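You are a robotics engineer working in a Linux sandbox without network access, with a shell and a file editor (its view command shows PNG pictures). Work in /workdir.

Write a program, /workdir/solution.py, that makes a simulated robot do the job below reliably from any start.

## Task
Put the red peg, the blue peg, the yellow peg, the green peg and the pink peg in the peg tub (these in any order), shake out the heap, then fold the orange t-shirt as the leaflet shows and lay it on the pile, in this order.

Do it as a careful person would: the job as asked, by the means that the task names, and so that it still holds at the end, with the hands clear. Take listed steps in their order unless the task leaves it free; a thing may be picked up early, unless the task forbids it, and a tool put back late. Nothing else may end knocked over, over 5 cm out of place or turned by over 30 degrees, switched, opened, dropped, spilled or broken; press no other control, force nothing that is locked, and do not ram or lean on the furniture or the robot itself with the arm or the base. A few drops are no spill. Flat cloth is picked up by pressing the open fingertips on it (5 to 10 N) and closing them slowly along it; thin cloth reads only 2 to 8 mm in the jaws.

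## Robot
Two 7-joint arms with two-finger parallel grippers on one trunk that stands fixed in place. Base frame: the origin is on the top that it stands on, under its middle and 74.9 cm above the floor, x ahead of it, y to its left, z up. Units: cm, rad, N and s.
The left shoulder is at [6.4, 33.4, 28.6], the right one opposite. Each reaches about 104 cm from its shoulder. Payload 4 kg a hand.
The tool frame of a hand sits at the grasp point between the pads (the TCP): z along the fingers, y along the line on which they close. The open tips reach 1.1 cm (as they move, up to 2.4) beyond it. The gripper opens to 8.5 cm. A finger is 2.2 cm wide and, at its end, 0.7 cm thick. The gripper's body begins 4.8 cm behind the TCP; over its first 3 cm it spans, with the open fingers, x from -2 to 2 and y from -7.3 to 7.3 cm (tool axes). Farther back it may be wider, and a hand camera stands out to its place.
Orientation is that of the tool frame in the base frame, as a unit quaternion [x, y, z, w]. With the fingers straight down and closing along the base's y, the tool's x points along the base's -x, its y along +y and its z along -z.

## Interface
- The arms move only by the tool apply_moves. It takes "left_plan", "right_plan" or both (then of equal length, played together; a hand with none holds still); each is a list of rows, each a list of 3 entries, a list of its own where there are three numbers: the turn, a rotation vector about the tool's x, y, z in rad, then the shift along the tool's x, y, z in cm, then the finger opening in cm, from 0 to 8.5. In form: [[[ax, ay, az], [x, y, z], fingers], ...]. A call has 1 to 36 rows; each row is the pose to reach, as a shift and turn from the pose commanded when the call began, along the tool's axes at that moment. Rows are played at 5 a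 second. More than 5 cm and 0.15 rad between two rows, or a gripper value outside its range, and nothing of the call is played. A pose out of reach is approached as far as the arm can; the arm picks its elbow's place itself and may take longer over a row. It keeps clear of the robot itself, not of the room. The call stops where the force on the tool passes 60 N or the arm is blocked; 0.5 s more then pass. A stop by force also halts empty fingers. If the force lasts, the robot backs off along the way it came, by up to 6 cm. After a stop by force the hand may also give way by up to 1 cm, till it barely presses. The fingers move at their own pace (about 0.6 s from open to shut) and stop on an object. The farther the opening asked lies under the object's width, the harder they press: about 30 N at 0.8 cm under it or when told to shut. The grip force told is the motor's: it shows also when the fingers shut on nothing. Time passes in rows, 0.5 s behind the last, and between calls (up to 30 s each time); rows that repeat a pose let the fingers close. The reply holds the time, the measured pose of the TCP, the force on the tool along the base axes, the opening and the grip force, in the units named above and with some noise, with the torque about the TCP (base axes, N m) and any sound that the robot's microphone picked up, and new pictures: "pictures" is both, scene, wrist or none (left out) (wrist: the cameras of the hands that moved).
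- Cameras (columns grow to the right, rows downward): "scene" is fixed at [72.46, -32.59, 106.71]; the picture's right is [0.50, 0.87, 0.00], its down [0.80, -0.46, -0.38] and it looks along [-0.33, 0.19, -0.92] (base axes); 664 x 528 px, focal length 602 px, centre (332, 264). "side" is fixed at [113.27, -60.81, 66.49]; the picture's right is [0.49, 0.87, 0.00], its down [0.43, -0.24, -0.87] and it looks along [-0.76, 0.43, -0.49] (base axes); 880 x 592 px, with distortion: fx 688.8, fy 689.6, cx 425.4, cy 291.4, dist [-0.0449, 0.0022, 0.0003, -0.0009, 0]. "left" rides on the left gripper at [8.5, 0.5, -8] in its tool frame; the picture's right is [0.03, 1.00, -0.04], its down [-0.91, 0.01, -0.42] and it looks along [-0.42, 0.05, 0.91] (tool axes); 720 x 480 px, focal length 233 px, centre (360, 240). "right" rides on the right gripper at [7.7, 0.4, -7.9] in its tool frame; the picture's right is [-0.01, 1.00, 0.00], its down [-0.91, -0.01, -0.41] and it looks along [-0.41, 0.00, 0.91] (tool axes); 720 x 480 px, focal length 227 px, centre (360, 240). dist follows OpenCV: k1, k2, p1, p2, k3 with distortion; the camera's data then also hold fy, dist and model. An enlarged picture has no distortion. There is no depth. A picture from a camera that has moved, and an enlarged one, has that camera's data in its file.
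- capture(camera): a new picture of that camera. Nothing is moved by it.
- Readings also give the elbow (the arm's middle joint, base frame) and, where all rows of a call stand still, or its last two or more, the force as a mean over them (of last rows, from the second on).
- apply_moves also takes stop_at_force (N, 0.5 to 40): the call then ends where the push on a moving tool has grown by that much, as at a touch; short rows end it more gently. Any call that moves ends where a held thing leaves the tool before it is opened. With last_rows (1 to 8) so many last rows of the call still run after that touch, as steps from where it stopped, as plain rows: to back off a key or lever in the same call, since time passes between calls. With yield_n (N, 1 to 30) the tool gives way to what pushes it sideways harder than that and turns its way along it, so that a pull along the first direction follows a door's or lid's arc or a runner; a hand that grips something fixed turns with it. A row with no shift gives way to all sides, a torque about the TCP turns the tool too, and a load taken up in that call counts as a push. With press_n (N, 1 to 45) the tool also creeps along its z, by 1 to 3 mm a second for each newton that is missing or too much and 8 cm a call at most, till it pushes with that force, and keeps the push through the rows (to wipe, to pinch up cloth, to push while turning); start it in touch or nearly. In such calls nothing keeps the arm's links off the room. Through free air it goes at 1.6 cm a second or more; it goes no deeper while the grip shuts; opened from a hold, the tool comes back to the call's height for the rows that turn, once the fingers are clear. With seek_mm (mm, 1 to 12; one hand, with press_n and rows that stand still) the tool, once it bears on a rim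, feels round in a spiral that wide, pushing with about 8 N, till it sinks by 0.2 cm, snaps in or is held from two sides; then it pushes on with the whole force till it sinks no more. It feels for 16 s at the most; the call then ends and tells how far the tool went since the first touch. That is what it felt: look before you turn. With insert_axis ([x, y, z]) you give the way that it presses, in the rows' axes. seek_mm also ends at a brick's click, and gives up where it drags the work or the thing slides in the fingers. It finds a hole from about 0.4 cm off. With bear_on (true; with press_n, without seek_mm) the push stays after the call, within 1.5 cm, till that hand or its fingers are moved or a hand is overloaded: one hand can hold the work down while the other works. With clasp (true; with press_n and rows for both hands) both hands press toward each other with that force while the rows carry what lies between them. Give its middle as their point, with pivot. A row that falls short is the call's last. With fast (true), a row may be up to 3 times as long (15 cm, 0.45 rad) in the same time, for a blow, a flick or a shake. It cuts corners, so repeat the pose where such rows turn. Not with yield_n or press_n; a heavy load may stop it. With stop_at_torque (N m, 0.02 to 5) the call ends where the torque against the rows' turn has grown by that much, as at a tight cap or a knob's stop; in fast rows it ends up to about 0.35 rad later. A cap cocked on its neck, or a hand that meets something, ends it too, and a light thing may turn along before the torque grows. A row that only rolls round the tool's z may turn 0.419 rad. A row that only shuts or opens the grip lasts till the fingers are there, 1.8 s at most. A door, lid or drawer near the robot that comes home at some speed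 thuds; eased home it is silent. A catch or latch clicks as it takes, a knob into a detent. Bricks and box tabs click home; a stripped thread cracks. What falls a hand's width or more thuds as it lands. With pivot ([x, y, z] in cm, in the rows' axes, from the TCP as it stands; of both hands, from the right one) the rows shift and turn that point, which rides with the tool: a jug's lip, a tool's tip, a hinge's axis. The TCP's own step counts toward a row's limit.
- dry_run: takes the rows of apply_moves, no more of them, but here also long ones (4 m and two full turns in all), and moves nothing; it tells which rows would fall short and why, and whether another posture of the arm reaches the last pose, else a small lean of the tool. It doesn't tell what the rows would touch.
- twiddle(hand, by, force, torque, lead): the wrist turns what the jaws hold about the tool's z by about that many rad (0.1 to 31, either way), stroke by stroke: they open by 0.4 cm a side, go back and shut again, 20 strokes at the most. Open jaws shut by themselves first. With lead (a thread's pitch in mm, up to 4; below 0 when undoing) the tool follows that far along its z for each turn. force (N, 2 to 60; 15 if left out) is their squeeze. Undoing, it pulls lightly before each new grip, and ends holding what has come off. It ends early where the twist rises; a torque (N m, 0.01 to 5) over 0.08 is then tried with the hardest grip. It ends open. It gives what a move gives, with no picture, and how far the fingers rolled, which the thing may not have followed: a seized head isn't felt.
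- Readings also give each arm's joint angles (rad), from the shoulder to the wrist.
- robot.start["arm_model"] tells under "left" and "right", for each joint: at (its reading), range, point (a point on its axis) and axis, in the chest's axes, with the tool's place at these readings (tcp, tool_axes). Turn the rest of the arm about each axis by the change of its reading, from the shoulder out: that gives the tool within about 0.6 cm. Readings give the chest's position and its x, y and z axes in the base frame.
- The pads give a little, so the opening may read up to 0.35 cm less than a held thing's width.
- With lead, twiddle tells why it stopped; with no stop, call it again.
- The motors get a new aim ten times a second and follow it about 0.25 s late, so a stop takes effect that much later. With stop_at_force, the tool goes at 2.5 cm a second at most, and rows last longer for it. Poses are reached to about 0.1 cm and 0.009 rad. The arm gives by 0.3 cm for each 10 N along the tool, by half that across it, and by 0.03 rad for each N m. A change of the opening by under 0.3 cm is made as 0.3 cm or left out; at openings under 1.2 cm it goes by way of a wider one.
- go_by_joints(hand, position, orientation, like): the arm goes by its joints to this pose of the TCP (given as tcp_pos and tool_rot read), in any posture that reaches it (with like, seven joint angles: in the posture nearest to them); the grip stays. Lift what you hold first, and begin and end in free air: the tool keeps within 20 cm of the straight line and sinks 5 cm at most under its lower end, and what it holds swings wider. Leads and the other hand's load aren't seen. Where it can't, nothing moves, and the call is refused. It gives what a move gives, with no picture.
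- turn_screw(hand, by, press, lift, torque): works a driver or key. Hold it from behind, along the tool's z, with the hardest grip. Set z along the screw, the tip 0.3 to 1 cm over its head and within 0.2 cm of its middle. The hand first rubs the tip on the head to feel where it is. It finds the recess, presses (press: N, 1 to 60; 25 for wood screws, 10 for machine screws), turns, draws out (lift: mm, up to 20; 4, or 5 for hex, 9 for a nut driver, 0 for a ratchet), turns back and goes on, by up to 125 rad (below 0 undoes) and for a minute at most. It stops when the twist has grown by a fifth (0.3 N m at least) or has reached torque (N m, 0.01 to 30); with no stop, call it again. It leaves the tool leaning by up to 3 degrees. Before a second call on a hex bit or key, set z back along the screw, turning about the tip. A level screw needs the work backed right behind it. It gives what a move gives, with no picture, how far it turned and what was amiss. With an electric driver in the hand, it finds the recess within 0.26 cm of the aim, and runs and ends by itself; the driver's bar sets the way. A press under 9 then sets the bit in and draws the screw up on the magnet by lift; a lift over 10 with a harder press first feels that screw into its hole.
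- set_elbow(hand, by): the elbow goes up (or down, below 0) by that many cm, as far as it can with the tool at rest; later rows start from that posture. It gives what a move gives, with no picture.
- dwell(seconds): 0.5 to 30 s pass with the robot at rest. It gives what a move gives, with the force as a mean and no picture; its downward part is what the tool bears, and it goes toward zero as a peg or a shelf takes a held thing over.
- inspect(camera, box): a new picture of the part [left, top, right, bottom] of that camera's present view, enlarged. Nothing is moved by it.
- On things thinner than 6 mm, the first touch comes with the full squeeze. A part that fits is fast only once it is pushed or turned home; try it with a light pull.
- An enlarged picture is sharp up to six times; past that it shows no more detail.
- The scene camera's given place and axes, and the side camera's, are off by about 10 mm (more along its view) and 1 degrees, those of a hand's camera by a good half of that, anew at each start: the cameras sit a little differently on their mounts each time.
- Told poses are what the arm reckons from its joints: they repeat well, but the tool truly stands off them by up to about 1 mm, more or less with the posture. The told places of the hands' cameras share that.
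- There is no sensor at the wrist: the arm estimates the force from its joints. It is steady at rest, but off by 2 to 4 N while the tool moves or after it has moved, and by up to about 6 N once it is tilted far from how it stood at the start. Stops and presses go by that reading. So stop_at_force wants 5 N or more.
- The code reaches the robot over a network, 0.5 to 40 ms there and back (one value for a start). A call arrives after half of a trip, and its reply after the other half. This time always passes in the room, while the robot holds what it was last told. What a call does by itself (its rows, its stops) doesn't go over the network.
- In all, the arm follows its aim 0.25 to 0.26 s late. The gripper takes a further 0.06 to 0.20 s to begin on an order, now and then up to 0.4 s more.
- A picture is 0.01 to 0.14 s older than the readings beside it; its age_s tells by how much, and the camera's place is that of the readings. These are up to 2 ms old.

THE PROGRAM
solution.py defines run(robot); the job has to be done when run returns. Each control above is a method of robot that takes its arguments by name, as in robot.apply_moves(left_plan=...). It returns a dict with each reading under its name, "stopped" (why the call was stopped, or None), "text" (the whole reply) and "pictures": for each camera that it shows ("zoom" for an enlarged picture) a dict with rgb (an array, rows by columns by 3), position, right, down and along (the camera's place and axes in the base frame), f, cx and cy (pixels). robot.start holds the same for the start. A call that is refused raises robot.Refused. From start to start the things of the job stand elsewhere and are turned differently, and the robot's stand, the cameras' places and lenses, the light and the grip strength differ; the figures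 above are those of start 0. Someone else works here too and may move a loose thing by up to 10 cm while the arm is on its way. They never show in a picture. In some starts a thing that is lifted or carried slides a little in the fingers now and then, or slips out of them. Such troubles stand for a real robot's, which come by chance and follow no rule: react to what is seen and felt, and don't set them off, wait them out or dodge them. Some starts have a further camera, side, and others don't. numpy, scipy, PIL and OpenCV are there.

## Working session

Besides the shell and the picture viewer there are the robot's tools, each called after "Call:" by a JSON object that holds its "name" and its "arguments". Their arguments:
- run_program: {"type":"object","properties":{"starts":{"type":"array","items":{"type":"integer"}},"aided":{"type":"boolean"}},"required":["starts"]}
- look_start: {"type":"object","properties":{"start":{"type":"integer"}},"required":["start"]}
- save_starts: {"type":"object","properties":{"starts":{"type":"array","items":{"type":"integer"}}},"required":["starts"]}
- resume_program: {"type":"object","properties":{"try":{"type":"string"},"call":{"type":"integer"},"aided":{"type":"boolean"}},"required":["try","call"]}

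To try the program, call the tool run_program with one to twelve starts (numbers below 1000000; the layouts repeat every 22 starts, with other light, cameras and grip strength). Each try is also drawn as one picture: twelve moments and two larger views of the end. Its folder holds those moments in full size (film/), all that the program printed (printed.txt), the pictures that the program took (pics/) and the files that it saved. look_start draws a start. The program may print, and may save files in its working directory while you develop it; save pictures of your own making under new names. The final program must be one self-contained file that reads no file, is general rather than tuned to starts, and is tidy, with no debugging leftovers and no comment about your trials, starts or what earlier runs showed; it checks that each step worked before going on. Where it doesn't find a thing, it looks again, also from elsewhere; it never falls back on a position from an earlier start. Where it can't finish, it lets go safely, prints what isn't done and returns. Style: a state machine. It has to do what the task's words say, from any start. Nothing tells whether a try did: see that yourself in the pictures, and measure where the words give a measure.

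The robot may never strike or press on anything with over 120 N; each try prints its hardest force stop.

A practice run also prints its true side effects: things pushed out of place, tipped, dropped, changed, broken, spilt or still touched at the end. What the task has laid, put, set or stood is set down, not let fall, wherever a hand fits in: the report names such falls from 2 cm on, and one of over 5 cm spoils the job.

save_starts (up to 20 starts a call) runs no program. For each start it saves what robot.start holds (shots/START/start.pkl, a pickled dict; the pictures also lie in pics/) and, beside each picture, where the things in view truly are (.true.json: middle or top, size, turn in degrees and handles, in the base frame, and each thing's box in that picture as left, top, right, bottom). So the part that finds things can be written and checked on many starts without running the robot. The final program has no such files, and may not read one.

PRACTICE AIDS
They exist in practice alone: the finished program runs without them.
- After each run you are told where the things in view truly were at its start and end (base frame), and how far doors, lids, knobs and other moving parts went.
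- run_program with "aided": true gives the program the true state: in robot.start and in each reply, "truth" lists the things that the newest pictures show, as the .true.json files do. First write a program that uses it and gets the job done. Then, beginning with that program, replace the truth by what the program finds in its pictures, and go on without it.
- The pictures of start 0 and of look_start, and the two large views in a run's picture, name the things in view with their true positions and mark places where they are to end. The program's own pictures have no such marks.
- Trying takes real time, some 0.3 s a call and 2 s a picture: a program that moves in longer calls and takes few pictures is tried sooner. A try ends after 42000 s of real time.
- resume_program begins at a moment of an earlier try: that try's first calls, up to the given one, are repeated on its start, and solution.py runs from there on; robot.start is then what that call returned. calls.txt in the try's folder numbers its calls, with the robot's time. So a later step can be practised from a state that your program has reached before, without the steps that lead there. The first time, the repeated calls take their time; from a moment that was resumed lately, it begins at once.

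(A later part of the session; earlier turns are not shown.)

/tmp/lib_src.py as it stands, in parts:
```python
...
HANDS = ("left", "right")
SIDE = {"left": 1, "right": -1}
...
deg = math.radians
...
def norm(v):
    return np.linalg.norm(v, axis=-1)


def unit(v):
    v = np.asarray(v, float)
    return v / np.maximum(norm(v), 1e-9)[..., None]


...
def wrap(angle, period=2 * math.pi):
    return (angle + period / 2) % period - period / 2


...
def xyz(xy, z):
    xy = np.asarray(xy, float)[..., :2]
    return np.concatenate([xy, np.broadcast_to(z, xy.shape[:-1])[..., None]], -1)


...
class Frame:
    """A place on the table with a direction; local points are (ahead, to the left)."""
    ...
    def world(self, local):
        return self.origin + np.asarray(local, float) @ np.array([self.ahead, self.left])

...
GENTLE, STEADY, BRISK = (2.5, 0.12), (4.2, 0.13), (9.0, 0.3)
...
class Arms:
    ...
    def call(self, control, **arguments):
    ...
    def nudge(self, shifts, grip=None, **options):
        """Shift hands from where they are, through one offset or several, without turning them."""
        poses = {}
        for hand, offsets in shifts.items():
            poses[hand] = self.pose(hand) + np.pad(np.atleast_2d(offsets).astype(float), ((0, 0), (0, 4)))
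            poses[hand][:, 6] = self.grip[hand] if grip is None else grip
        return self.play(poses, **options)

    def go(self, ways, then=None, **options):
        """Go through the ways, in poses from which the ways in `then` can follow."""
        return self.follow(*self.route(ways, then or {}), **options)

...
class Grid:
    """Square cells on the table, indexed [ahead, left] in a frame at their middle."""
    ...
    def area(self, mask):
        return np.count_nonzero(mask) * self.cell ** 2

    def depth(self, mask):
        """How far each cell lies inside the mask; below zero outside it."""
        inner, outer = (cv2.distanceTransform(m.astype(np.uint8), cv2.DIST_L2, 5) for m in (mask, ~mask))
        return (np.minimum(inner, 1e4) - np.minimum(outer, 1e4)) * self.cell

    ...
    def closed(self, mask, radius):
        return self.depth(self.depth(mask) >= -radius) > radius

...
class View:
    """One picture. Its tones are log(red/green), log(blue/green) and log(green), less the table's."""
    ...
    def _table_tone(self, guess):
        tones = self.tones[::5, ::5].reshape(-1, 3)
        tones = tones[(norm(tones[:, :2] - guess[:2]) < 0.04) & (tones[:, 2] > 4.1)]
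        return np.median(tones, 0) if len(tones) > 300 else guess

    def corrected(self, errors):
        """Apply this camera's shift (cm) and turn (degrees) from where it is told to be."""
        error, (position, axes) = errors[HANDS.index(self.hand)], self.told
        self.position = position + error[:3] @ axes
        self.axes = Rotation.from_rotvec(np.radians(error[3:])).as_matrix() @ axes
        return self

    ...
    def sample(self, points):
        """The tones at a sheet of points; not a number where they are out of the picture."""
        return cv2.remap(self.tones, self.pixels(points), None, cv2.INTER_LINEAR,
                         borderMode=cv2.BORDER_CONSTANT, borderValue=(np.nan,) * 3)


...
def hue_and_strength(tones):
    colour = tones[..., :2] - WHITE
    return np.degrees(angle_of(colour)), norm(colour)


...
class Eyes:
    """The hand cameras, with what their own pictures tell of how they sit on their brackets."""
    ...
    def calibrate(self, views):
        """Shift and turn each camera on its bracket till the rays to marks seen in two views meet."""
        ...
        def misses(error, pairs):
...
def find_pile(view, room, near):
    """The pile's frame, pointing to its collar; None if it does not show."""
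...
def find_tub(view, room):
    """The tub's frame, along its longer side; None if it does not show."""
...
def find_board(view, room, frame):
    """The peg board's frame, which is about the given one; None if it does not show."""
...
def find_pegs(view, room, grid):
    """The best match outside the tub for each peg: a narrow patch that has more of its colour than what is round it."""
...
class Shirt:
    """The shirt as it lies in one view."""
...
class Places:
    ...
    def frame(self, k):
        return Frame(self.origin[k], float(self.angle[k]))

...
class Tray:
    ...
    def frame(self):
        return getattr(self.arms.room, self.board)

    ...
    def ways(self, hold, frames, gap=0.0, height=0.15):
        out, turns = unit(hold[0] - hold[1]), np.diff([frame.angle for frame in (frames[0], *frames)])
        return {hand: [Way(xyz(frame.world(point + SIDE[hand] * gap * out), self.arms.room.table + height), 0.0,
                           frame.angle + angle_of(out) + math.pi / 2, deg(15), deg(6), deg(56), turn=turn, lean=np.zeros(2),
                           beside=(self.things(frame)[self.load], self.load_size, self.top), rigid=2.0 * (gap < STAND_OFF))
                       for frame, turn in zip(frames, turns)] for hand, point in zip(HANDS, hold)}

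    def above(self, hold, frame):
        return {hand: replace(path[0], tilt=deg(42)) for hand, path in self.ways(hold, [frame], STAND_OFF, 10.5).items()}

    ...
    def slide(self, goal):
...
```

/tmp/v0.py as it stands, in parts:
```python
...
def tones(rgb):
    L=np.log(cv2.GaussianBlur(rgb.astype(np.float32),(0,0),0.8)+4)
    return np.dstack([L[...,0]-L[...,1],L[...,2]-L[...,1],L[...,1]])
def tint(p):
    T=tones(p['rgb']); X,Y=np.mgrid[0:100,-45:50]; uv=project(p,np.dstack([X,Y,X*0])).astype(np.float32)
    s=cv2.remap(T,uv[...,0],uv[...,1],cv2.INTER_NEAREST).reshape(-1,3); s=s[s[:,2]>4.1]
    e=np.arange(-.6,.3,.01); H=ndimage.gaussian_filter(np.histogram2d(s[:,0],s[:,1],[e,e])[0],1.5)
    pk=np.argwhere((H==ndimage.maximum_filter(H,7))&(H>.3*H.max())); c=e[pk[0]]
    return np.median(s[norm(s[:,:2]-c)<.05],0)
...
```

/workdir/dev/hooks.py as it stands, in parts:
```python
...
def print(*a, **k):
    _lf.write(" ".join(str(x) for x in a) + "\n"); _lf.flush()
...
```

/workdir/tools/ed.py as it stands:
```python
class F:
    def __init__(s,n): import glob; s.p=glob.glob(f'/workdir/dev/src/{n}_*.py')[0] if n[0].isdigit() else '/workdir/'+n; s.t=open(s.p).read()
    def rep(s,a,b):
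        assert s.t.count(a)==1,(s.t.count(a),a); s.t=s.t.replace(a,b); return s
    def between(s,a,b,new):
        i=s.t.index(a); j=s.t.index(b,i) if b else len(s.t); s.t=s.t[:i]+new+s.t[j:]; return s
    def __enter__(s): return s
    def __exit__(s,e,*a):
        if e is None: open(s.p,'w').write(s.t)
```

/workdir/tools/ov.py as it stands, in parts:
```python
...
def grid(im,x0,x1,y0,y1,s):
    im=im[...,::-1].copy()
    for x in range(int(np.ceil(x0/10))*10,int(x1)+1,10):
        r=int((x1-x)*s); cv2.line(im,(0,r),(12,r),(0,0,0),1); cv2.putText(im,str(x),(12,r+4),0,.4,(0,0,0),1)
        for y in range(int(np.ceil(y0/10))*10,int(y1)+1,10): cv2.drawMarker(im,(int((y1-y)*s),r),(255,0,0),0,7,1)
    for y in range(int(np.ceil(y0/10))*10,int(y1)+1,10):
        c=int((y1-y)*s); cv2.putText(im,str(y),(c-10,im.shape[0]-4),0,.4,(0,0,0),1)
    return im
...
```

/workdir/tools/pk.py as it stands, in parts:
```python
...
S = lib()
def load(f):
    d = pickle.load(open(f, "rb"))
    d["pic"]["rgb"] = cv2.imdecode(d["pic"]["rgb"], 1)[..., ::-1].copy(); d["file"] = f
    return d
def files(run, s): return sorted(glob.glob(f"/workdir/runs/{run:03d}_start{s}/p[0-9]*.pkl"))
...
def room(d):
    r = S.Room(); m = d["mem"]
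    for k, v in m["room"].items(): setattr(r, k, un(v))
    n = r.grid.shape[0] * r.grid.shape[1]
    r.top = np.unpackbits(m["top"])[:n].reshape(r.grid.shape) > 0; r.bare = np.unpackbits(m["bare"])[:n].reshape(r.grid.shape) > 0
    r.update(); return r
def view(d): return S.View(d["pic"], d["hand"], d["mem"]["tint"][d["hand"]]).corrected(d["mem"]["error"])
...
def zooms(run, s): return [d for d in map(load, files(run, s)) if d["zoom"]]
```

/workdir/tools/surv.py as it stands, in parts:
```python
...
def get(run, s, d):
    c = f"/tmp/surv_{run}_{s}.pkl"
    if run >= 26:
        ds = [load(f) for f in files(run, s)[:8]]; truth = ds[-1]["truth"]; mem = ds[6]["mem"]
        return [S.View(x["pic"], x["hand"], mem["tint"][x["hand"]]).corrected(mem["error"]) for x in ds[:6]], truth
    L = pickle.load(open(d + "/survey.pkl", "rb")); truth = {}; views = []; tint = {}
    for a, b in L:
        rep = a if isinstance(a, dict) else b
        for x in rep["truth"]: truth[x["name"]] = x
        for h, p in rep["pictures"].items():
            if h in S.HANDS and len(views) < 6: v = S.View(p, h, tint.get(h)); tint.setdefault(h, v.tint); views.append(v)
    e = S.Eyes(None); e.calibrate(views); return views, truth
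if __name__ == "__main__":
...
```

```bash
cd /workdir && cat tools/pk.py tools/raw.py; ls runs/034_start61 | head -20; grep '^   c' runs/034_start61/log.txt | head -12 | cut -c1-200
```

```text
"""helpers to load saved pictures of runs"""
import sys, glob, pickle, types, os
import numpy as np, cv2
def lib():
    src = "".join(open(f).read() for f in sorted(glob.glob("/workdir/dev/src/*.py")))
    open("/tmp/lib_src.py", "w").write(src)
    m = types.ModuleType("sol"); sys.modules["sol"] = m
    exec(compile(src, "/tmp/lib_src.py", "exec"), m.__dict__)
    return m
S = lib()
def load(f):
    d = pickle.load(open(f, "rb"))
    d["pic"]["rgb"] = cv2.imdecode(d["pic"]["rgb"], 1)[..., ::-1].copy(); d["file"] = f
    return d
def files(run, s): return sorted(glob.glob(f"/workdir/runs/{run:03d}_start{s}/p[0-9]*.pkl"))
def un(v): return S.Frame(v[1], v[2]) if isinstance(v, tuple) and len(v) == 3 and isinstance(v[0], str) and v[0] == "F" else v
def room(d):
    r = S.Room(); m = d["mem"]
    for k, v in m["room"].items(): setattr(r, k, un(v))
    n = r.grid.shape[0] * r.grid.shape[1]
    r.top = np.unpackbits(m["top"])[:n].reshape(r.grid.shape) > 0; r.bare = np.unpackbits(m["bare"])[:n].reshape(r.grid.shape) > 0
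    r.update(); return r
def view(d): return S.View(d["pic"], d["hand"], d["mem"]["tint"][d["hand"]]).corrected(d["mem"]["error"])
def ortho(d, centre, size, cell, z, v=None):
    """top view: +x up, +y left"""
    v = v or view(d); g = S.Grid(S.Frame(np.array(centre[:2], float), np.pi), size, cell)
    im = cv2.remap(v.rgb, v.pixels(S.xyz(g.xy, z)), None, cv2.INTER_AREA if False else cv2.INTER_LINEAR)
    px = lambda p: tuple(int(round(c)) for c in g.index(np.array(p[:2], float))[::-1])
    return im, px
def sheet(ims, path, cols=4):
    h = max(i.shape[0] for i in ims); w = max(i.shape[1] for i in ims); rows = -(-len(ims) // cols)
    o = np.zeros((rows * h, min(cols, len(ims)) * w, 3), np.uint8)
    for k, i in enumerate(ims):
        if i.ndim == 2: i = np.dstack([i] * 3)
        o[k // cols * h:k // cols * h + i.shape[0], k % cols * w:k % cols * w + i.shape[1]] = i
    cv2.imwrite(path, o[..., ::-1]); print(path, o.shape)
def label(im, t, at=(4, 14), c=(255, 255, 255)):
    cv2.putText(im, t, at, 0, 0.5, (0, 0, 0), 3); cv2.putText(im, t, at, 0, 0.5, c, 1)
def marks(im, px, d):
    t = d["truth"].get("orange t-shirt")
    if t:
        for k, c in enumerate(t["own_corners"]): cv2.circle(im, px(c), 4, (0, 0, 255) if k < 2 else (0, 160, 0), 1); label(im, "HhCc"[k], px(c))
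        cv2.circle(im, px(t["neck"]), 4, (0, 0, 0), 1); label(im, "N", px(t["neck"]))
def shirt(d):
    v = view(d); r = room(d)
    c = (v.position + v.axes[2] * (r.table - v.position[2]) / v.axes[2][2])[:2]
    t = d["truth"].get("orange t-shirt"); c = np.mean(d["mem"]["job"]["laid"], 0)
    return S.Shirt(v, r, S.Grid(S.Frame(np.array(c[:2], float), 0.0), (76, 76), 0.125))
def zooms(run, s): return [d for d in map(load, files(run, s)) if d["zoom"]]
import sys; sys.path.insert(0,'/workdir/tools')
from pk import *
ims=[]; run=int(sys.argv[1]); W=int(os.environ.get('W',450))
for a in sys.argv[2:]:
    r,s,c=([run]+list(map(int,a.split(':'))))[-3:]
    d=load(f'/workdir/runs/{r:03d}_start{s}/p{c:03d}.pkl'); i=d['pic']['rgb']; im=cv2.resize(i,(W,W*i.shape[0]//i.shape[1]),interpolation=cv2.INTER_AREA); label(im,a); ims.append(im)
sheet(ims,'/workdir/view/a.png',int(os.environ.get('N',4)))
calls.txt
film
film.png
log.txt
p004.pkl
p005.pkl
p007.pkl
p008.pkl
p010.pkl
p011.pkl
p015.pkl
p016.pkl
p018.pkl
p019.pkl
p021.pkl
p022.pkl
p026.pkl
p027.pkl
p029.pkl
p030.pkl
   c1 [1s] t=1.7 apply_m5 L[45.7,6,42.2] h-180 l[0,0] o4.06 F[-1,1,-0] sw1 R[47.7,-56.8,42.2] h-180 l[0,-0] o4.03 F[0,-0,0] sw6
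   c2 [8s] t=10.8 go_by_j L[48,25,48] h-0 l[40,0] o4.06 F[-2,0,-1] sw1
   c3 [13s] t=17.4 go_by_j R[48,-25,48] h0 l[40,0] o4.03 F[-0,1,1] sw0
   c4 [13s] t=17.4 capture
   c5 [14s] t=17.4 capture
   c6 [16s] t=20.0 apply_m7 L[40,21.9,46.1] h90 l[0,22] o4.06 F[1,2,-0] sw0 R[40,-21.9,46] h-90 l[0,-22] o4.03 F[-0,-2,1] sw0
   c7 [16s] t=20.0 capture
   c8 [17s] t=20.0 capture
   c9 [19s] t=23.3 apply_m10 L[44,24.1,35] h-50 l[9,-11] o4.06 F[-1,0,1] sw17 R[44,-24.1,35.1] h50 l[9,11] o4.03 F[1,-1,2] sw17
   c10 [20s] t=23.3 capture
   c11 [20s] t=23.3 capture
   c12 [27s] t=25.9 apply_m3 L[46.3,23.4,40.9] h-50 l[9,-11] o4.06 F[-2,0,-0] sw16 R[46.3,-23.5,41] h50 l[9,11] o4.03 F[2,2,2] sw16
```

```bash
cd /workdir && N=3 W=480 python3 tools/raw.py 34 61:4 61:5 61:7 61:8 61:10 61:11; cd tools; python3 -c "
from pk import *
d=load(files(34,61)[6]); print(d['mem']['tint'])
for s in (45,58,63,64): d=load(files(34,s)[6]); print(s,{k:v.round(2) for k,v in d['mem']['tint'].items()})
"
```

```text
/workdir/view/a.png (640, 1440, 3)
{'left': array([ 0.       , -0.0056293,  5.5552087], dtype=float32), 'right': array([-0.17948484, -0.20908618,  5.170436  ], dtype=float32)}
45 {'left': array([-0.13,  0.  ,  5.39], dtype=float32), 'right': array([-0.08, -0.01,  5.22], dtype=float32)}
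58 {'left': array([-0.13, -0.04,  5.08], dtype=float32), 'right': array([-0.16, -0.09,  5.2 ], dtype=float32)}
63 {'left': array([-0.03, -0.07,  5.17], dtype=float32), 'right': array([-0.15, -0.07,  5.16], dtype=float32)}
64 {'left': array([-0.23, -0.06,  5.16], dtype=float32), 'right': array([-0.22,  0.05,  5.25], dtype=float32)}
```

View /workdir/view/a.png

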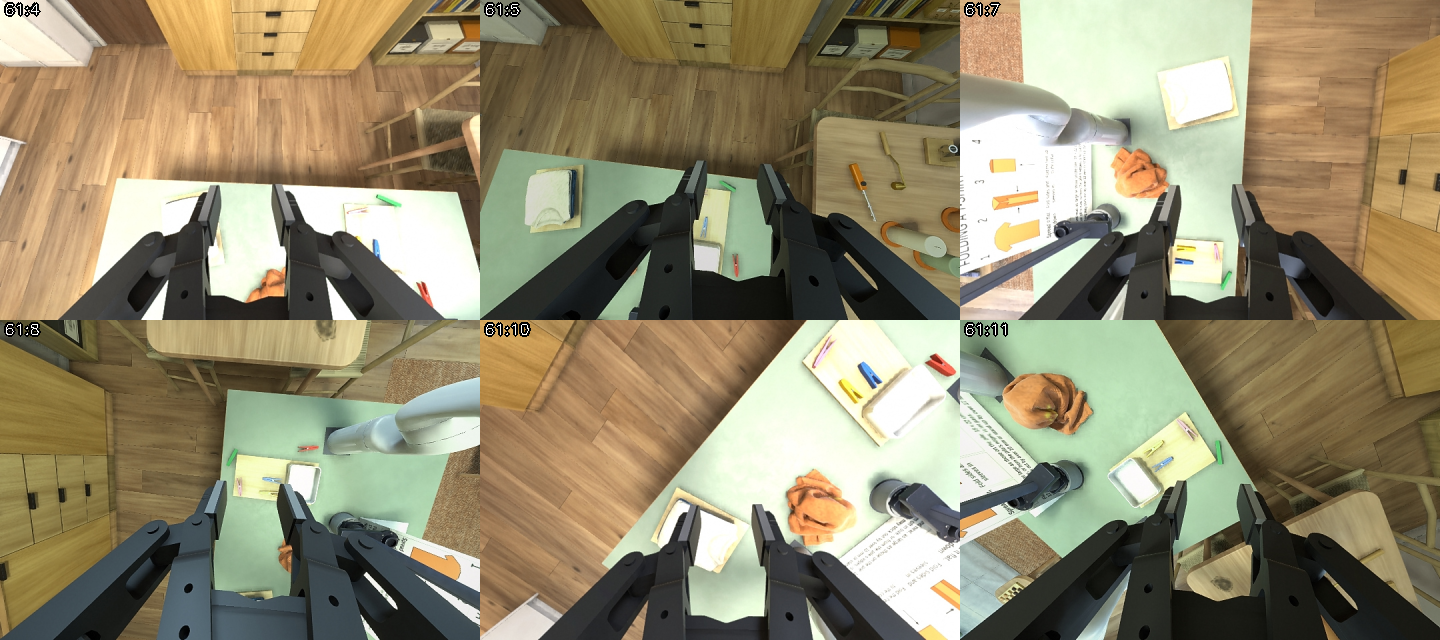

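```bash
cd /workdir/tools && cat > /tmp/t1.py <<'EOF'
import sys; sys.path.insert(0,'/workdir/tools')
from pk import *
seen=set()
for dname in sorted(glob.glob("/workdir/runs/0*_start*"), reverse=True):
    run, s = int(os.path.basename(dname)[:3]), int(dname.split("start")[1])
    if run<26: continue
    for f in files(run,s)[::-1]:
        d=pickle.load(open(f,'rb'))
        if d['zoom'] and d['state']=='check_pile' and (s,d['hand']) not in seen:
            seen.add((s,d['hand'])); d=load(f); v=view(d); r=room(d)
            sh=S.Shirt(v,r,S.Grid(S.Frame(r.pile.origin,0.0),(50,50),0.125),6.3)
            if not sh.found: continue
            t=sh.tones[sh.grid.depth(sh.mask)>1.5]; o=np.median(t,0)
            k=np.argsort(-t[:,2])[:int(10/0.125**2)]; y=np.median(t[k],0)
            h,st=S.hue_and_strength(y)
            print(run,s,d['hand'][0],v.tint.round(2),'orange',o.round(2),'sun',y.round(2),'diff',(y-o).round(2),f'hue {h:.0f} st {st:.2f} area {sh.grid.area(sh.sun):.0f}')
EOF
python3 /tmp/t1.py | sed 's/  */ /g'
```

```text
34 65 l [-0.11 -0.16 4.91] orange [ 0.66 -0.34 -0.28] sun [ 0.28 -0.86 0.21] diff [-0.37 -0.52 0.49] hue -81 st 0.93 area 47
34 64 l [-0.22 -0.04 5. ] orange [ 0.68 -0.31 -0.3 ] sun [ 0.26 -0.77 0.37] diff [-0.42 -0.47 0.67] hue -81 st 0.85 area 46
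34 63 l [-0.03 -0.07 5.17] orange [ 0.54 -0.15 -0.29] sun [ 0.09 -0.48 0.31] diff [-0.45 -0.33 0.6 ] hue -94 st 0.54 area 48
34 59 l [-0.19 -0.17 5.28] orange [ 0.66 -0.25 -0.36] sun [ 0.18 -0.31 0.24] diff [-0.49 -0.05 0.6 ] hue -83 st 0.37 area 30
34 58 l [-0.1 -0.05 4.99] orange [ 0.62 -0.34 -0.38] sun [ 0.19 -0.76 0.33] diff [-0.43 -0.42 0.7 ] hue -86 st 0.82 area 53
34 57 r [-0.06 -0.11 5.06] orange [ 0.55 -0.22 -0.32] sun [ 0.11 -0.64 0.33] diff [-0.44 -0.42 0.64] hue -92 st 0.70 area 52
34 51 r [-0.1 -0.13 5.2 ] orange [ 0.6 -0.19 -0.26] sun [ 0.12 -0.44 0.33] diff [-0.48 -0.25 0.59] hue -91 st 0.50 area 42
34 50 r [-0.12 -0.12 4.97] orange [ 0.65 -0.32 -0.33] sun [ 0.25 -0.84 0.34] diff [-0.4 -0.52 0.66] hue -83 st 0.90 area 50
34 47 r [-0.09 -0.13 4.96] orange [ 0.64 -0.31 -0.32] sun [ 0.15 -0.76 0.41] diff [-0.49 -0.45 0.73] hue -89 st 0.82 area 55
34 45 l [-0.13 0. 5.39] orange [ 0.53 -0.3 -0.56] sun [ 0.17 -0.7 0.04] diff [-0.36 -0.4 0.6 ] hue -87 st 0.76 area 43
34 44 r [-0.2 -0.16 5.1 ] orange [ 0.67 0.05 -0.26] sun [ 0.25 -0.26 0.41] diff [-0.42 -0.31 0.66] hue -70 st 0.34 area 0
32 41 l [-0.19 -0.13 5.25] orange [ 0.75 -0.23 -0.65] sun [ 0.31 -0.66 0.07] diff [-0.44 -0.44 0.72] hue -76 st 0.75 area 36
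32 40 r [-0.07 -0.05 5.16] orange [ 0.68 -0.26 -0.39] sun [ 0.15 -0.5 0.27] diff [-0.53 -0.24 0.65] hue -88 st 0.56 area 42
32 39 l [-0.14 -0.05 5.27] orange [ 0.53 -0.37 -0.39] sun [ 0.11 -0.7 0.25] diff [-0.42 -0.33 0.64] hue -91 st 0.76 area 60
32 37 r [-0.11 -0.09 5.13] orange [ 0.55 -0.24 -0.12] sun [ 0.11 -0.37 0.43] diff [-0.43 -0.13 0.55] hue -92 st 0.43 area 38
32 36 l [-0.05 0.03 5.2 ] orange [ 0.58 -0.39 -0.55] sun [ 0.19 -0.93 0.05] diff [-0.39 -0.54 0.6 ] hue -86 st 0.99 area 41
32 35 l [-0.21 -0.07 5.36] orange [ 0.71 -0.21 -0.52] sun [ 0.25 -0.64 0.09] diff [-0.46 -0.42 0.61] hue -80 st 0.71 area 39
32 34 r [-0.16 -0.07 4.9 ] orange [ 0.7 -0.13 -0.07] sun [ 0.24 -0.61 0.57] diff [-0.45 -0.49 0.64] hue -80 st 0.68 area 34
32 29 r [-0.12 -0.22 5.05] orange [ 0.63 -0.15 -0.15] sun [ 0.13 -0.46 0.49] diff [-0.49 -0.31 0.64] hue -90 st 0.52 area 37
32 28 r [-0.2 -0.14 5.07] orange [ 0.63 -0.17 -0.28] sun [ 0.24 -0.59 0.38] diff [-0.39 -0.43 0.66] hue -81 st 0.66 area 40
32 24 r [-0.09 -0.16 5.03] orange [ 0.55 -0.25 -0.36] sun [ 0.11 -0.58 0.28] diff [-0.43 -0.32 0.64] hue -92 st 0.64 area 54
32 23 l [-0.13 -0.15 5.31] orange [ 0.69 -0.19 -0.47] sun [ 0.17 -0.57 0.2 ] diff [-0.52 -0.39 0.67] hue -86 st 0.63 area 40
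30 8 r [-0.04 -0.21 4.82] orange [ 0.62 -0.17 -0.12] sun [ 0.13 -0.41 0.6 ] diff [-0.49 -0.24 0.72] hue -89 st 0.47 area 39
30 7 r [-0.09 -0.12 5.02] orange [ 0.58 -0.03 -0.15] sun [ 0.16 -0.3 0.46] diff [-0.42 -0.27 0.61] hue -85 st 0.36 area 4
30 6 r [-0.15 -0.22 5.02] orange [ 0.73 -0.09 -0.28] sun [ 0.27 -0.43 0.41] diff [-0.46 -0.34 0.69] hue -74 st 0.51 area 30
30 5 r [-0.24 -0.13 5.34] orange [ 0.75 -0.07 -0.53] sun [ 0.3 -0.36 0.12] diff [-0.46 -0.29 0.64] hue -68 st 0.45 area 18
30 4 r [-0.13 0.01 5.23] orange [ 0.46 -0.42 -0.23] sun [ 0.13 -0.69 0.32] diff [-0.34 -0.27 0.56] hue -90 st 0.75 area 75
30 3 r [-0.18 -0.07 5.11] orange [ 0.62 -0.33 -0.25] sun [ 0.19 -0.63 0.41] diff [-0.44 -0.29 0.66] hue -85 st 0.69 area 50
30 21 l [-0.13 -0.03 4.99] orange [ 0.56 -0.53 -0.2 ] sun [ 0.17 -0.97 0.37] diff [-0.39 -0.44 0.57] hue -88 st 1.03 area 69
30 2 l [-0.11 -0.12 4.88] orange [ 0.61 -0.19 -0.18] sun [ 0.21 -0.63 0.51] diff [-0.4 -0.44 0.69] hue -83 st 0.70 area 45
30 11 r [-0.14 -0.06 5.06] orange [ 0.66 -0.35 -0.21] sun [ 0.25 -0.9 0.36] diff [-0.41 -0.55 0.57] hue -83 st 0.96 area 53
30 10 r [-0.14 -0.12 4.95] orange [ 0.63 -0.2 -0.36] sun [ 0.27 -0.69 0.24] diff [-0.36 -0.5 0.6 ] hue -79 st 0.77 area 37
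30 0 l [-0.08 -0.1 5.3 ] orange [ 0.49 -0.25 -0.39] sun [ 0.08 -0.44 0.25] diff [-0.41 -0.2 0.64] hue -96 st 0.51 area 59
29 9 l [-0.12 -0.11 5.22] orange [ 0.54 -0.33 -0.29] sun [ 0.11 -0.57 0.31] diff [-0.43 -0.24 0.6 ] hue -92 st 0.63 area 59
29 11 l [-0.14 -0.16 5.25] orange [ 0.67 -0.24 -0.37] sun [ 0.59 -0.26 -0.16] diff [-0.08 -0.02 0.21] hue -34 st 0.56 area 6
29 10 l [-0.09 0. 5.04] orange [ 0.56 -0.33 -0.39] sun [ 0.19 -0.72 0.28] diff [-0.37 -0.38 0.67] hue -85 st 0.78 area 37
28 2 r [-0.15 -0.12 4.76] orange [ 0.62 -0.17 -0.16] sun [ 0.27 -0.61 0.47] diff [-0.35 -0.44 0.63] hue -78 st 0.68 area 36
28 18 r [-0.15 -0.1 5.07] orange [ 0.56 -0.22 -0.21] sun [ 0.2 -0.52 0.41] diff [-0.37 -0.3 0.62] hue -84 st 0.59 area 41
28 15 r [-0.21 -0.14 5.23] orange [ 0.69 -0.19 -0.41] sun [ 0.67 -0.18 -0.32] diff [-0.02 0.01 0.09] hue -24 st 0.59 area 0
28 12 r [-0.08 -0.14 5.03] orange [ 0.58 -0.22 -0.23] sun [ 0.22 -0.68 0.23] diff [-0.36 -0.46 0.46] hue -83 st 0.75 area 44
28 0 r [-0.19 -0.18 5.13] orange [ 0.61 -0.18 -0.37] sun [ 0.22 -0.51 0.27] diff [-0.39 -0.33 0.64] hue -81 st 0.58 area 33
```

```bash
cd /workdir && python3 - <<'EOF'
import sys; sys.path.insert(0,'tools')
from ed import F
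with F('30') as f:
    f.rep("""        hue, strength = hue_and_strength(self.tones)
        allowed""","""        allowed""")
    f.rep("""        yellow = (np.abs(hue + 78) < 20) & (strength > 0.45) & (self.tones[..., 2] > -0.3) & allowed
""","")
    f.rep("""            self.sun = yellow & grid.closed(parts[0], 4.0)
""","""            redder, bluer, lighter = cv2.split(self.tones - np.nanmedian(self.tones[parts[0]], 0))
            yellow = (redder < -0.15) & (bluer < -0.12) & (lighter > 0.2) & (self.tones[..., 1] < -0.18)
            self.sun = yellow & allowed & grid.closed(parts[0], 4.0)
""")
with F('20') as f:
    f.between("        self.tint = self._table_tone(","    def corrected(",'''        self.tint = np.zeros(3, np.float32)

    def balanced(self, guess):
        """Take the table's tones, which are about the given ones, as the zero of the tones."""
        tones = self.tones[::5, ::5].reshape(-1, 3) + self.tint
        tones = tones[(norm(tones[:, :2] - guess[:2]) < 0.04) & (tones[:, 2] > 4.1)]
        tint = np.float32(np.median(tones, 0) if len(tones) > 300 else guess)
        self.tones, self.tint = self.tones + (self.tint - tint), tint
        return self

''')
    f.rep("def __init__(self, picture, hand, tint=None):","def __init__(self, picture, hand):")
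with F('22') as f:
    f.between("        self.tint = dict.fromkeys","    def enlarge",'''        self.tint = dict.fromkeys(HANDS, np.zeros(3))
        self.error = np.zeros((2, 6))

    def take(self, hand):
        picture = self.arms.call("capture", camera=hand)["pictures"][hand]
        return View(picture, hand).balanced(self.tint[hand]).corrected(self.error)

''')
    f.rep('''View(reply["pictures"]["zoom"], view.hand, view.tint).corrected(self.error)
''','''View(reply["pictures"]["zoom"], view.hand).balanced(view.tint).corrected(self.error)

    def balance(self, views):
        """Find the table's colour for each camera: the greenest of those that cover much of the space before the robot."""
        space, edges = xyz(np.stack(np.mgrid[0:100, -45:50], -1), 0.0), np.arange(-0.6, 0.3, 0.01)
        for hand in HANDS:
            tones = np.concatenate([view.sample(space).reshape(-1, 3) + view.tint for view in views if view.hand == hand])
            tones = tones[(tones[:, 2] > 4.1) & (tones[:, 2] < math.log(256))]
            counts = ndimage.gaussian_filter(np.histogram2d(tones[:, 0], tones[:, 1], [edges, edges])[0], 1.5)
            peaks = np.argwhere((counts == ndimage.maximum_filter(counts, 7)) & (counts >= 0.3 * counts.max()))
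            self.tint[hand] = np.array([*edges[peaks[0]] + 0.005, 5.2])
        for view in views:
            view.balanced(self.tint[view.hand])
''')
with F('50') as f:
    f.rep("""        self.eyes.calibrate(self.views)
        return self.touch_table""","""        self.eyes.balance(self.views)
        self.eyes.calibrate(self.views)
        return self.touch_table""")
with F('10') as f:
    f.rep("""            reply = self.call("apply_moves", pictures="none", **options,""","""            gives = bool(self.pressing) or "press_n" in options
            reply = self.call("apply_moves", pictures="none", **options,""")
    f.rep("""(misses[-1] < 1.5 or "press_n" in options)""","""(misses[-1] < 1.5 or gives)""")
with F('40') as f:
    f.rep("""            beside, above = self.ways(hold, [self.frame], 2.0), self.above(hold, self.frame)
            arms.go({hand: beside[hand] + [above[hand]] for hand in HANDS})
""","""            outward = xyz(unit(np.subtract(*self.frame.world(hold))), 0.05)
            arms.nudge({hand: 3.8 * SIDE[hand] * outward for hand in HANDS}, pace=GENTLE)
            arms.go({hand: [way] for hand, way in self.above(hold, self.frame).items()})
""")
    f.rep("""    def is_home(self):""","""    def slide_home(self):
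        \"\"\"Slide the board back to where it stood, or only turn it if it has more than one hold's turn to go.\"\"\"
        turn = wrap(self.home.angle - self.frame.angle)
        self.slide(self.home if abs(turn) < deg(100) else replace(self.frame, angle=self.frame.angle + turn / 2))

    def is_home(self):""")
with F('70') as f:
    f.rep("tray.slide(tray.home)","tray.slide_home()")
EOF
sed -i 's/S.View(d\["pic"\], d\["hand"\], d\["mem"\]\["tint"\]\[d\["hand"\]\])/S.View(d["pic"], d["hand"]).balanced(d["mem"]["tint"][d["hand"]])/' tools/pk.py; grep -n "S.View(" tools/*.py
```

```text
tools/colours.py:7:    v=S.View(p,'left')
tools/pk.py:23:def view(d): return S.View(d["pic"], d["hand"]).balanced(d["mem"]["tint"][d["hand"]]).corrected(d["mem"]["error"])
tools/surv.py:17:        return [S.View(x["pic"], x["hand"], mem["tint"][x["hand"]]).corrected(mem["error"]) for x in ds[:6]], truth
tools/surv.py:23:            if h in S.HANDS and len(views) < 6: v = S.View(p, h, tint.get(h)); tint.setdefault(h, v.tint); views.append(v)
```

```bash
cd /workdir && python3 - <<'EOF'
import sys; sys.path.insert(0,'tools')
from ed import F
with F('tools/surv.py') as f:
    f.rep("""return [S.View(x["pic"], x["hand"], mem["tint"][x["hand"]]).corrected(mem["error"]) for x in ds[:6]], truth""",
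     """views = [S.View(x["pic"], x["hand"]).corrected(mem["error"]) for x in ds[:6]]; e = S.Eyes(None); e.balance(views); print([(e.tint[h] - mem["tint"][h])[:2].round(2).tolist() for h in S.HANDS], end=" "); return views, truth""")
    f.rep("v = S.View(p, h, tint.get(h)); tint.setdefault(h, v.tint); views.append(v)","views.append(S.View(p, h))")
    f.rep("e = S.Eyes(None); e.calibrate(views)","e = S.Eyes(None); e.balance(views); e.calibrate(views)")
EOF
cd tools; timeout 570 python3 surv.py 2>&1 | tail -70
```

```text
[[-0.0, 0.01], [-0.0, 0.0]] 0 30 True leaflet  0.6   0 pile  1.5   1 board  0.7   0 tub  0.7   0
[[0.0, 0.01], [0.0, 0.01]] 44 34 True leaflet  0.6   0 pile  1.5   1 board  0.4   0 tub  0.4   0
1 23 True leaflet None pile  1.4  -2 board None tub None
[[0.0, -0.0], [0.0, 0.01]] 23 32 True leaflet  4.6  -0 pile  1.8  -2 board  0.5  -2 tub  0.6  -2
[[-0.0, 0.0], [-0.0, 0.0]] 45 34 True leaflet  1.0  -0 pile  1.4  -2 board  0.5  -2 tub  0.6  -2
[[-0.0, 0.0], [-0.0, 0.01]] 2 30 True leaflet  0.8  -1 pile  0.7  -2 board  0.8   0 tub  0.9   0
[[-0.0, 0.0], [0.0, 0.01]] 24 32 True leaflet  0.8  -2 pile  1.7  -2 board  0.8   0 tub  0.9   0
[[-0.0, 0.0], [-0.0, 0.0]] 3 30 True leaflet  0.2   0 pile  0.7  -1 board  0.8   1 tub  0.9   1
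[[-0.0, 0.0], [0.01, 0.01]] 47 34 True leaflet  0.3   0 pile  0.7  -1 board  0.3  -3 tub  0.5  -3
[[-0.0, 0.0], [0.0, 0.01]] 4 30 True leaflet  0.4   0 pile  1.0  -2 board  0.9   1 tub  1.0   1
[[-0.0, 0.0], [0.0, 0.0]] 5 30 True leaflet  0.5   0 pile  1.6  -2 board  0.4  -1 tub  0.3  -1
[[-0.0, -0.0], [-0.0, 0.0]] 6 30 True leaflet  0.6  -0 pile  1.1   1 board  0.9   0 tub  0.7   0
[[-0.01, 0.05], [0.01, 0.01]] 28 32 True leaflet  0.1   0 pile  1.7  -3 board  0.9   0 tub  0.7   0
[[0.0, 0.01], [-0.0, 0.0]] 50 34 True leaflet  0.5  -0 pile  1.1   1 board  0.9   0 tub  0.7   0
[[0.0, 0.0], [0.01, 0.01]] 7 30 True leaflet  0.3   0 pile  1.1  -2 board  0.8   2 tub  1.1   2
[[-0.0, 0.0], [0.01, 0.02]] 29 32 True leaflet  0.4   2 pile  1.1  -2 board  0.8   2 tub  1.1   2
[[-0.0, 0.0], [0.0, 0.01]] 51 34 True leaflet  0.5  -1 pile  1.1  -2 board  0.8   2 tub  1.1   2
[[-0.01, 0.0], [0.0, 0.02]] 8 30 True leaflet  0.7   0 pile  1.1  -1 board  0.7   0 tub  0.8   0
[[0.0, -0.0], [0.0, 0.0]] 9 30 True leaflet  1.3   3 pile  1.1  -1 board  0.1  -3 tub  0.7  -3
[[-0.01, 0.0], [0.0, 0.0]] 10 30 True leaflet  0.8   1 pile  1.2  -2 board  0.9   0 tub  1.0   0
[[-0.0, 0.0], [0.01, 0.01]] 11 30 True leaflet  0.2   4 pile  1.7  -1 board  0.2  -1 tub  0.1  -1
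[[-0.0, 0.01], [0.01, 0.0]] 12 28 True leaflet  0.6   1 pile  0.9  -1 board  0.5   1 tub  0.7   1
[[-0.0, 0.01], [0.0, 0.0]] 34 32 True leaflet  0.5   1 pile  1.9  -1 board  0.5   1 tub  0.7   1
[[-0.01, 0.0], [0.0, 0.0]] 13 29 True leaflet  0.5  -1 pile  3.2  -3 board  0.8  -1 tub  0.7  -1
[[0.0, 0.0], [-0.0, 0.01]] 35 32 True leaflet  0.9   0 pile  1.0  -1 board  0.8  -1 tub  0.7  -1
[[-0.0, 0.0], [0.0, 0.01]] 57 34 True leaflet  0.3   1 pile  1.0  -1 board  1.0  -1 tub  0.9  -1
14 23 True leaflet None pile  1.2  -3 board None tub None
[[-0.01, -0.01], [-0.01, -0.0]] 36 32 True leaflet None pile  1.1  -3 board  0.4   1 tub  0.5   1
[[-0.01, 0.0], [-0.0, 0.01]] 58 34 True leaflet None pile  1.2  -3 board  0.4   1 tub  0.5   1
[[-0.0, 0.01], [-0.01, 0.0]] 15 28 True leaflet  0.7   0 pile  3.6  -3 board  0.8   1 tub  0.7   1
[[-0.0, 0.0], [-0.0, -0.0]] 37 32 True leaflet  0.2   0 pile  1.0  -5 board  0.9   1 tub  1.1   1
[[0.0, 0.01], [0.0, 0.0]] 59 34 True leaflet  0.6   0 pile  0.7  -1 board  0.7   1 tub  0.8   1
16 23 True leaflet  0.4  -0 pile None board None tub None
[[-0.0, -0.0], [0.0, 0.0]] 17 27 True leaflet None pile  1.5  -3 board  1.2   0 tub  1.1   0
[[-0.0, 0.0], [-0.01, 0.0]] 39 32 True leaflet None pile  1.5  -3 board  0.1   0 tub  0.1   0
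[[-0.08, -0.12], [-0.01, 0.0]] 61 34 True leaflet None pile  1.5   1 board  1.1   0 tub  1.1   0
[[-0.01, 0.01], [-0.0, 0.0]] 18 28 True leaflet  0.7   1 pile  1.4   1 board  0.4   1 tub  0.4   1
[[-0.0, 0.01], [0.0, 0.01]] 40 32 True leaflet  0.9   1 pile  0.7  -3 board  0.4   1 tub  0.4   1
19 23 True leaflet None pile  0.7   1 board None tub None
[[-0.0, 0.0], [-0.0, -0.0]] 41 32 True leaflet  0.8  -0 pile  1.3  -3 board  0.8   1 tub  0.9   1
[[-0.01, 0.0], [0.0, -0.0]] 63 34 True leaflet  0.8   0 pile  0.7   1 board  0.8   1 tub  0.9   1
20 23 True leaflet None pile  0.1   2 board None tub None
[[0.0, 0.01], [-0.0, 0.0]] 42 32 True leaflet  1.0   3 pile  1.0  -2 board  0.2  -1 tub  0.5  -1
[[0.0, 0.01], [0.0, 0.01]] 64 34 True leaflet  1.2   2 pile  1.0  -2 board  1.0  -1 tub  1.1  -1
[[-0.01, 0.0], [-0.01, -0.01]] 21 30 True leaflet  0.3   0 pile  0.9  -3 board  0.4  -2 tub  0.4  -2
[[-0.0, -0.0], [-0.0, -0.0]] 65 34 True leaflet  0.3   0 pile  1.1  -3 board  0.4  -2 tub  0.4  -2
```

```bash
cd /workdir/tools && cat > gain.py <<'EOF'
"""perception under another exposure: gain.py LEVEL RUN starts..."""
from pk import *
level=float(sys.argv[1]); run=int(sys.argv[2])
def lit(d):
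    v=view(d); g=(np.exp(level)-4)/(np.exp(v.tint[2])-4); e=dict(d,pic=dict(d['pic'],rgb=np.clip(d['pic']['rgb']*g,0,255).astype(np.uint8)))
    return v,view(e)
def same(a,b): return (a is None and b is None) or (a is not None and b is not None and S.norm(a.origin-b.origin)<0.9 and abs(S.wrap(a.angle-b.angle,np.pi))<0.12)
for s in map(int,sys.argv[3:]):
    bad=[];n=0;lv=[]
    for f in files(run,s):
        d=pickle.load(open(f,'rb')); st=d['state']; c=f[-7:-4]
        if st not in ('choose_peg','take_peg','stow_peg','study_pile','see_pile','see_board') and not d['zoom']: continue
        d=load(f); r=room(d); a,b=lit(d); lv.append(a.tint[2]); n+=1
        if st in ('choose_peg','stow_peg','see_board') and not same(S.find_tub(a,r),S.find_tub(b,r)): bad.append(c+' tub')
        if st in ('choose_peg','see_board') and not same(S.find_board(a,r,r.board),S.find_board(b,r,r.board)): bad.append(c+' board')
        if st=='choose_peg':
            p,q=(S.find_pegs(v,r,S.Grid(r.board,(76,66),0.2)) for v in (a,b))
            for k in set(p)|set(q):
                if not same(k in p and p[k].frame or None,k in q and q[k].frame or None): bad.append(c+' '+k+('-' if k not in q else '+' if k not in p else '~'))
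        if st=='study_pile' or st=='see_pile' and d['mem']['job']['cover'] is None:
            x,y=S.find_pile(a,r,r.pile),S.find_pile(b,r,r.pile)
            if not same(x,y) or x and abs(S.wrap(x.angle-y.angle))>1: bad.append(c+' pile'+('-' if y is None else '~'))
        if d['zoom']:
            x,y=(S.Shirt(v,r,S.Grid(S.Frame(np.mean(d['mem']['job']['laid'],0),0.0),(76,76),0.25)) for v in (a,b))
            if not y.found or abs(x.area-y.area)>0.02*x.area or x.face_up!=y.face_up: bad.append(c+f' shirt {x.area:.0f} {y.found and y.area:.0f} {x.face_up} {y.found and y.face_up}')
    print(s,n,f'{min(lv):.2f} {max(lv):.2f}',bad,flush=True)
EOF
(timeout 560 python3 gain.py 5.45 34 45 58 63 64 44 50 > /tmp/g1.txt 2>&1 &  timeout 560 python3 gain.py 5.45 34 47 51 57 59 65 > /tmp/g2.txt 2>&1; wait); cat /tmp/g1.txt /tmp/g2.txt
```

```text
45 49 5.21 5.55 ['021 tub', '039 tub', '055 tub', '132 shirt 570 466 False False', '157 shirt 1002 974 False False', '240 shirt 997 935 False False', '265 shirt 549 191 True False', '278 shirt 600 583 False False', '298 shirt 1047 236 False False', '330 shirt 1360 255 False False', '342 shirt 1028 487 False False', '352 shirt 696 675 False False']
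58 34 4.92 5.27 []
63 35 4.99 5.24 ['018 pile-', '021 tub', '021 board', '030 tub', '036 tub', '036 board', '050 board', '064 board', '064 yellow+', '078 board', '102 tub', '184 shirt 1076 1014 False False', '209 pile-', '217 pile-', '231 shirt 476 455 True True', '252 board']
64 47 4.93 5.25 ['028 tub', '050 tub', '064 tub', '248 pile-', '282 pile-', '290 pile~']
44 48 4.97 5.33 ['095 shirt 293 284 False False', '144 shirt 302 268 True True', '147 shirt 294 250 True True', '171 shirt 560 548 True True', '263 shirt 721 705 False False', '285 pile-', '308 shirt 362 334 False False', '310 pile-', '324 shirt 362 352 False False', '347 shirt 537 516 False False']
50 38 4.97 5.28 ['104 shirt 294 245 False False', '116 shirt 525 470 False False', '127 shirt 665 616 True True', '142 shirt 769 737 True True', '216 pile-', '231 pile-', '257 shirt 477 462 True True']
47 51 4.80 5.25 ['043 tub', '349 pile-']
51 33 5.02 5.37 ['114 shirt 534 519 True True', '228 pile~']
57 44 4.84 5.47 ['119 shirt 572 542 False False', '133 shirt 987 953 True True', '146 shirt 1253 1212 False False', '169 shirt 1061 719 False False', '179 shirt 740 724 False False', '189 shirt 371 336 False False', '204 shirt 370 334 False False', '234 shirt 369 351 False False', '248 shirt 372 359 False False', '278 shirt 372 358 False False', '290 pile~']
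59 32 4.94 5.38 ['020 yellow~', '065 yellow+', '079 yellow+', '093 tub', '107 shirt 580 299 True True', '118 shirt 552 443 False False', '133 shirt 794 773 True True', '170 shirt 1012 980 False False', '180 shirt 715 685 False False', '190 shirt 368 342 False False', '206 shirt 367 314 False False']
65 38 4.69 5.19 ['018 pile~', '020 tub', '035 tub', '044 tub', '050 tub', '066 tub', '066 yellow~', '080 tub', '089 tub', '095 tub', '110 shirt 639 506 True True', '121 shirt 603 576 True True', '135 shirt 651 585 False True', '138 shirt 646 615 False False', '149 shirt 479 337 True True', '160 shirt 496 420 False False', '174 shirt 696 488 False False', '188 shirt 1076 864 True True', '202 shirt 1012 888 False False', '216 shirt 1253 1065 False False', '230 shirt 1348 657 False False', '244 shirt 1034 619 False False', '254 shirt 707 678 False False', '266 shirt 363 314 False False', '268 pile~', '280 shirt 364 333 False False', '292 shirt 529 484 True True']
```

```bash
cd /workdir/tools && cat > /tmp/t2.py <<'EOF'
import sys; sys.path.insert(0,'/workdir/tools')
from pk import *
for s in (45,57,59):
  for d in zooms(34,s):
    v=view(d); r=room(d); sh=S.Shirt(v,r,S.Grid(S.Frame(np.mean(d['mem']['job']['laid'],0),0.0),(76,76),0.25))
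    m=(sh.grid.depth(sh.mask)>1)&(sh.grid.depth(sh.sun)<-1); t=sh.tones[m]; R=np.exp(t[:,0]+t[:,2]+v.tint[0]+v.tint[2])-4
    if np.percentile(R,95)>235: print(s,d['file'][-7:-4],d['hand'][0],v.tint.round(2),'R',np.percentile(R,[5,50,95]).round(),'red',np.percentile(t[:,0],[2,50,98]).round(2))
EOF
python3 /tmp/t2.py; cd ..; N=4 W=400 python3 tools/raw.py 34 45:330 45:265 57:169 59:107
```

```text
45 121 r [-0.1  -0.01  5.55] R [160. 221. 255.] red [0.3  0.5  0.63]
45 132 r [-0.08 -0.01  5.22] R [175. 228. 252.] red [0.43 0.48 0.55]
45 157 r [-0.08 -0.01  5.22] R [194. 225. 241.] red [0.44 0.48 0.54]
45 175 r [-0.07 -0.01  5.37] R [180. 223. 235.] red [0.45 0.47 0.58]
45 192 r [-0.07 -0.01  5.4 ] R [164. 227. 251.] red [0.43 0.47 0.59]
45 240 r [-0.08 -0.01  5.22] R [170. 223. 246.] red [0.45 0.48 0.57]
45 265 r [-0.08 -0.01  5.22] R [147. 220. 253.] red [0.39 0.49 0.59]
45 298 r [-0.08 -0.01  5.22] R [190. 248. 255.] red [0.42 0.47 0.57]
45 312 r [-0.07 -0.01  5.39] R [188. 242. 254.] red [0.43 0.47 0.58]
45 330 r [-0.08 -0.01  5.22] R [205. 239. 252.] red [0.45 0.48 0.53]
45 342 r [-0.08 -0.01  5.22] R [189. 237. 252.] red [0.44 0.48 0.55]
59 107 r [-0.13 -0.07  5.14] R [161. 222. 255.] red [0.56 0.63 0.69]
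59 118 r [-0.13 -0.07  5.14] R [142. 207. 241.] red [0.57 0.63 0.69]
59 170 l [-0.19 -0.17  5.28] R [184. 246. 255.] red [0.58 0.67 0.74]
59 180 r [-0.13 -0.07  5.14] R [177. 221. 239.] red [0.58 0.61 0.65]
59 190 r [-0.13 -0.07  5.14] R [187. 235. 248.] red [0.59 0.61 0.65]
59 206 r [-0.13 -0.07  5.14] R [188. 236. 249.] red [0.59 0.61 0.65]
/workdir/view/a.png (266, 1600, 3)
```

View /workdir/view/a.png

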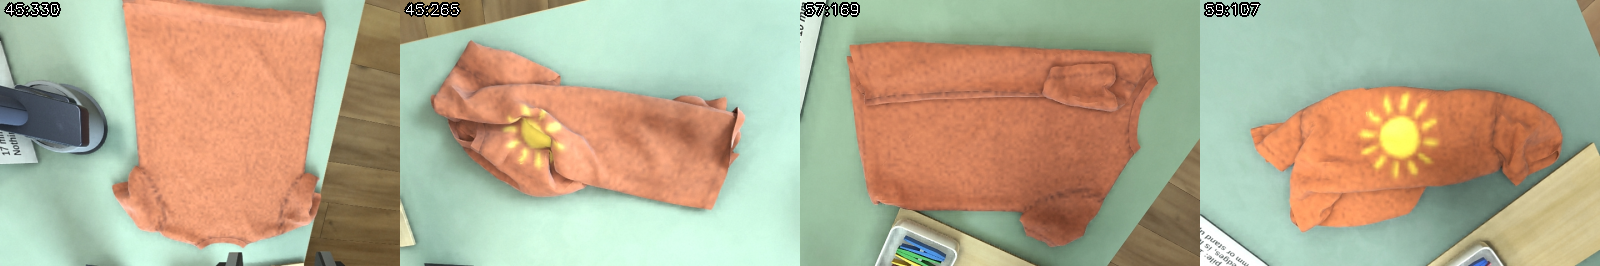

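```bash
cd /workdir/tools && cat > /tmp/t3.py <<'EOF'
import sys; sys.path.insert(0,'/workdir/tools')
from pk import *
for s in (44,45,47,50,51,57,58,59,63,64,65):
  out={False:[],True:[]}
  for f in files(34,s)[7::2]:
    d=load(f); v=view(d); r=room(d)
    t=v.sample(S.xyz(r.grid.xy,r.table)); m=(r.clear>3)&(r.inland>3)&(r.floor==0)&(t[...,2]>-0.7)&(t[...,0]<0.08)
    if m.sum()>100: out[d['zoom']].append(np.r_[np.median(t[m],0)[:2], (np.median(t[m],0)+v.tint-d['mem']['tint'][d['hand']])[:2],(np.median(t[m],0)+v.tint)[2]])
  for z in out:
    a=np.array(out[z]); print(s,'zoom' if z else 'full',len(a),'left over',np.abs(a[:,:2]).max(0).round(2),'drift',a[:,2:4].min(0).round(2),a[:,2:4].max(0).round(2),'level',a[:,4].min().round(2),a[:,4].max().round(2))
EOF
python3 /tmp/t3.py | sed 's/  */ /g'
```

```text
44 full 38 left over [0.01 0.02] drift [-0.02 -0.01] [0. 0.02] level 4.96 5.34
44 zoom 2 left over [0.07 0.09] drift [0.07 0.09] [0.07 0.09] level 5.11 5.27
45 full 25 left over [0.01 0.01] drift [-0.01 -0.01] [0.02 0.01] level 5.22 5.47
45 zoom 16 left over [0.11 0.1 ] drift [-0.11 -0.1 ] [-0.07 -0.09] level 5.31 5.48
47 full 31 left over [0. 0.] drift [-0.01 -0. ] [0.01 0.02] level 4.83 5.25
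47 zoom 7 left over [0.02 0.08] drift [-0.05 -0.08] [-0.02 0. ] level 5.05 5.19
50 full 15 left over [0.01 0.01] drift [-0. -0.] [0. 0.01] level 5.09 5.24
50 zoom 10 left over [0.05 0.04] drift [ 0.01 -0.02] [0.05 0.04] level 5.13 5.27
51 full 17 left over [0.01 0.01] drift [-0.04 -0. ] [-0. 0.02] level 5.04 5.37
51 zoom 8 left over [0.01 0.01] drift [-0.04 -0.03] [-0. 0.03] level 5.17 5.32
57 full 27 left over [0.01 0.06] drift [-0.02 -0.02] [-0. 0.08] level 4.83 5.25
57 zoom 3 left over [0.16 0.07] drift [-0.14 -0.07] [-0.14 -0.07] level 5.16 5.18
58 full 13 left over [0. 0.] drift [-0.01 -0.01] [-0. 0.] level 4.93 5.29
58 zoom 10 left over [0.07 0.02] drift [ 0.02 -0.02] [0.07 0.02] level 4.98 5.19
59 full 21 left over [0.01 0.01] drift [-0.01 -0. ] [0. 0.01] level 5.02 5.38Traceback (most recent call last):
  File "/tmp/t3.py", line 10, in <module>
    a=np.array(out[z]); print(s,'zoom' if z else 'full',len(a),'left over',np.abs(a[:,:2]).max(0).round(2),'drift',a[:,2:4].min(0).round(2),a[:,2:4].max(0).round(2),'level',a[:,4].min().round(2),a[:,4].max().round(2))
                                                                                  ~^^^^^^
IndexError: too many indices for array: array is 1-dimensional, but 2 were indexed
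```

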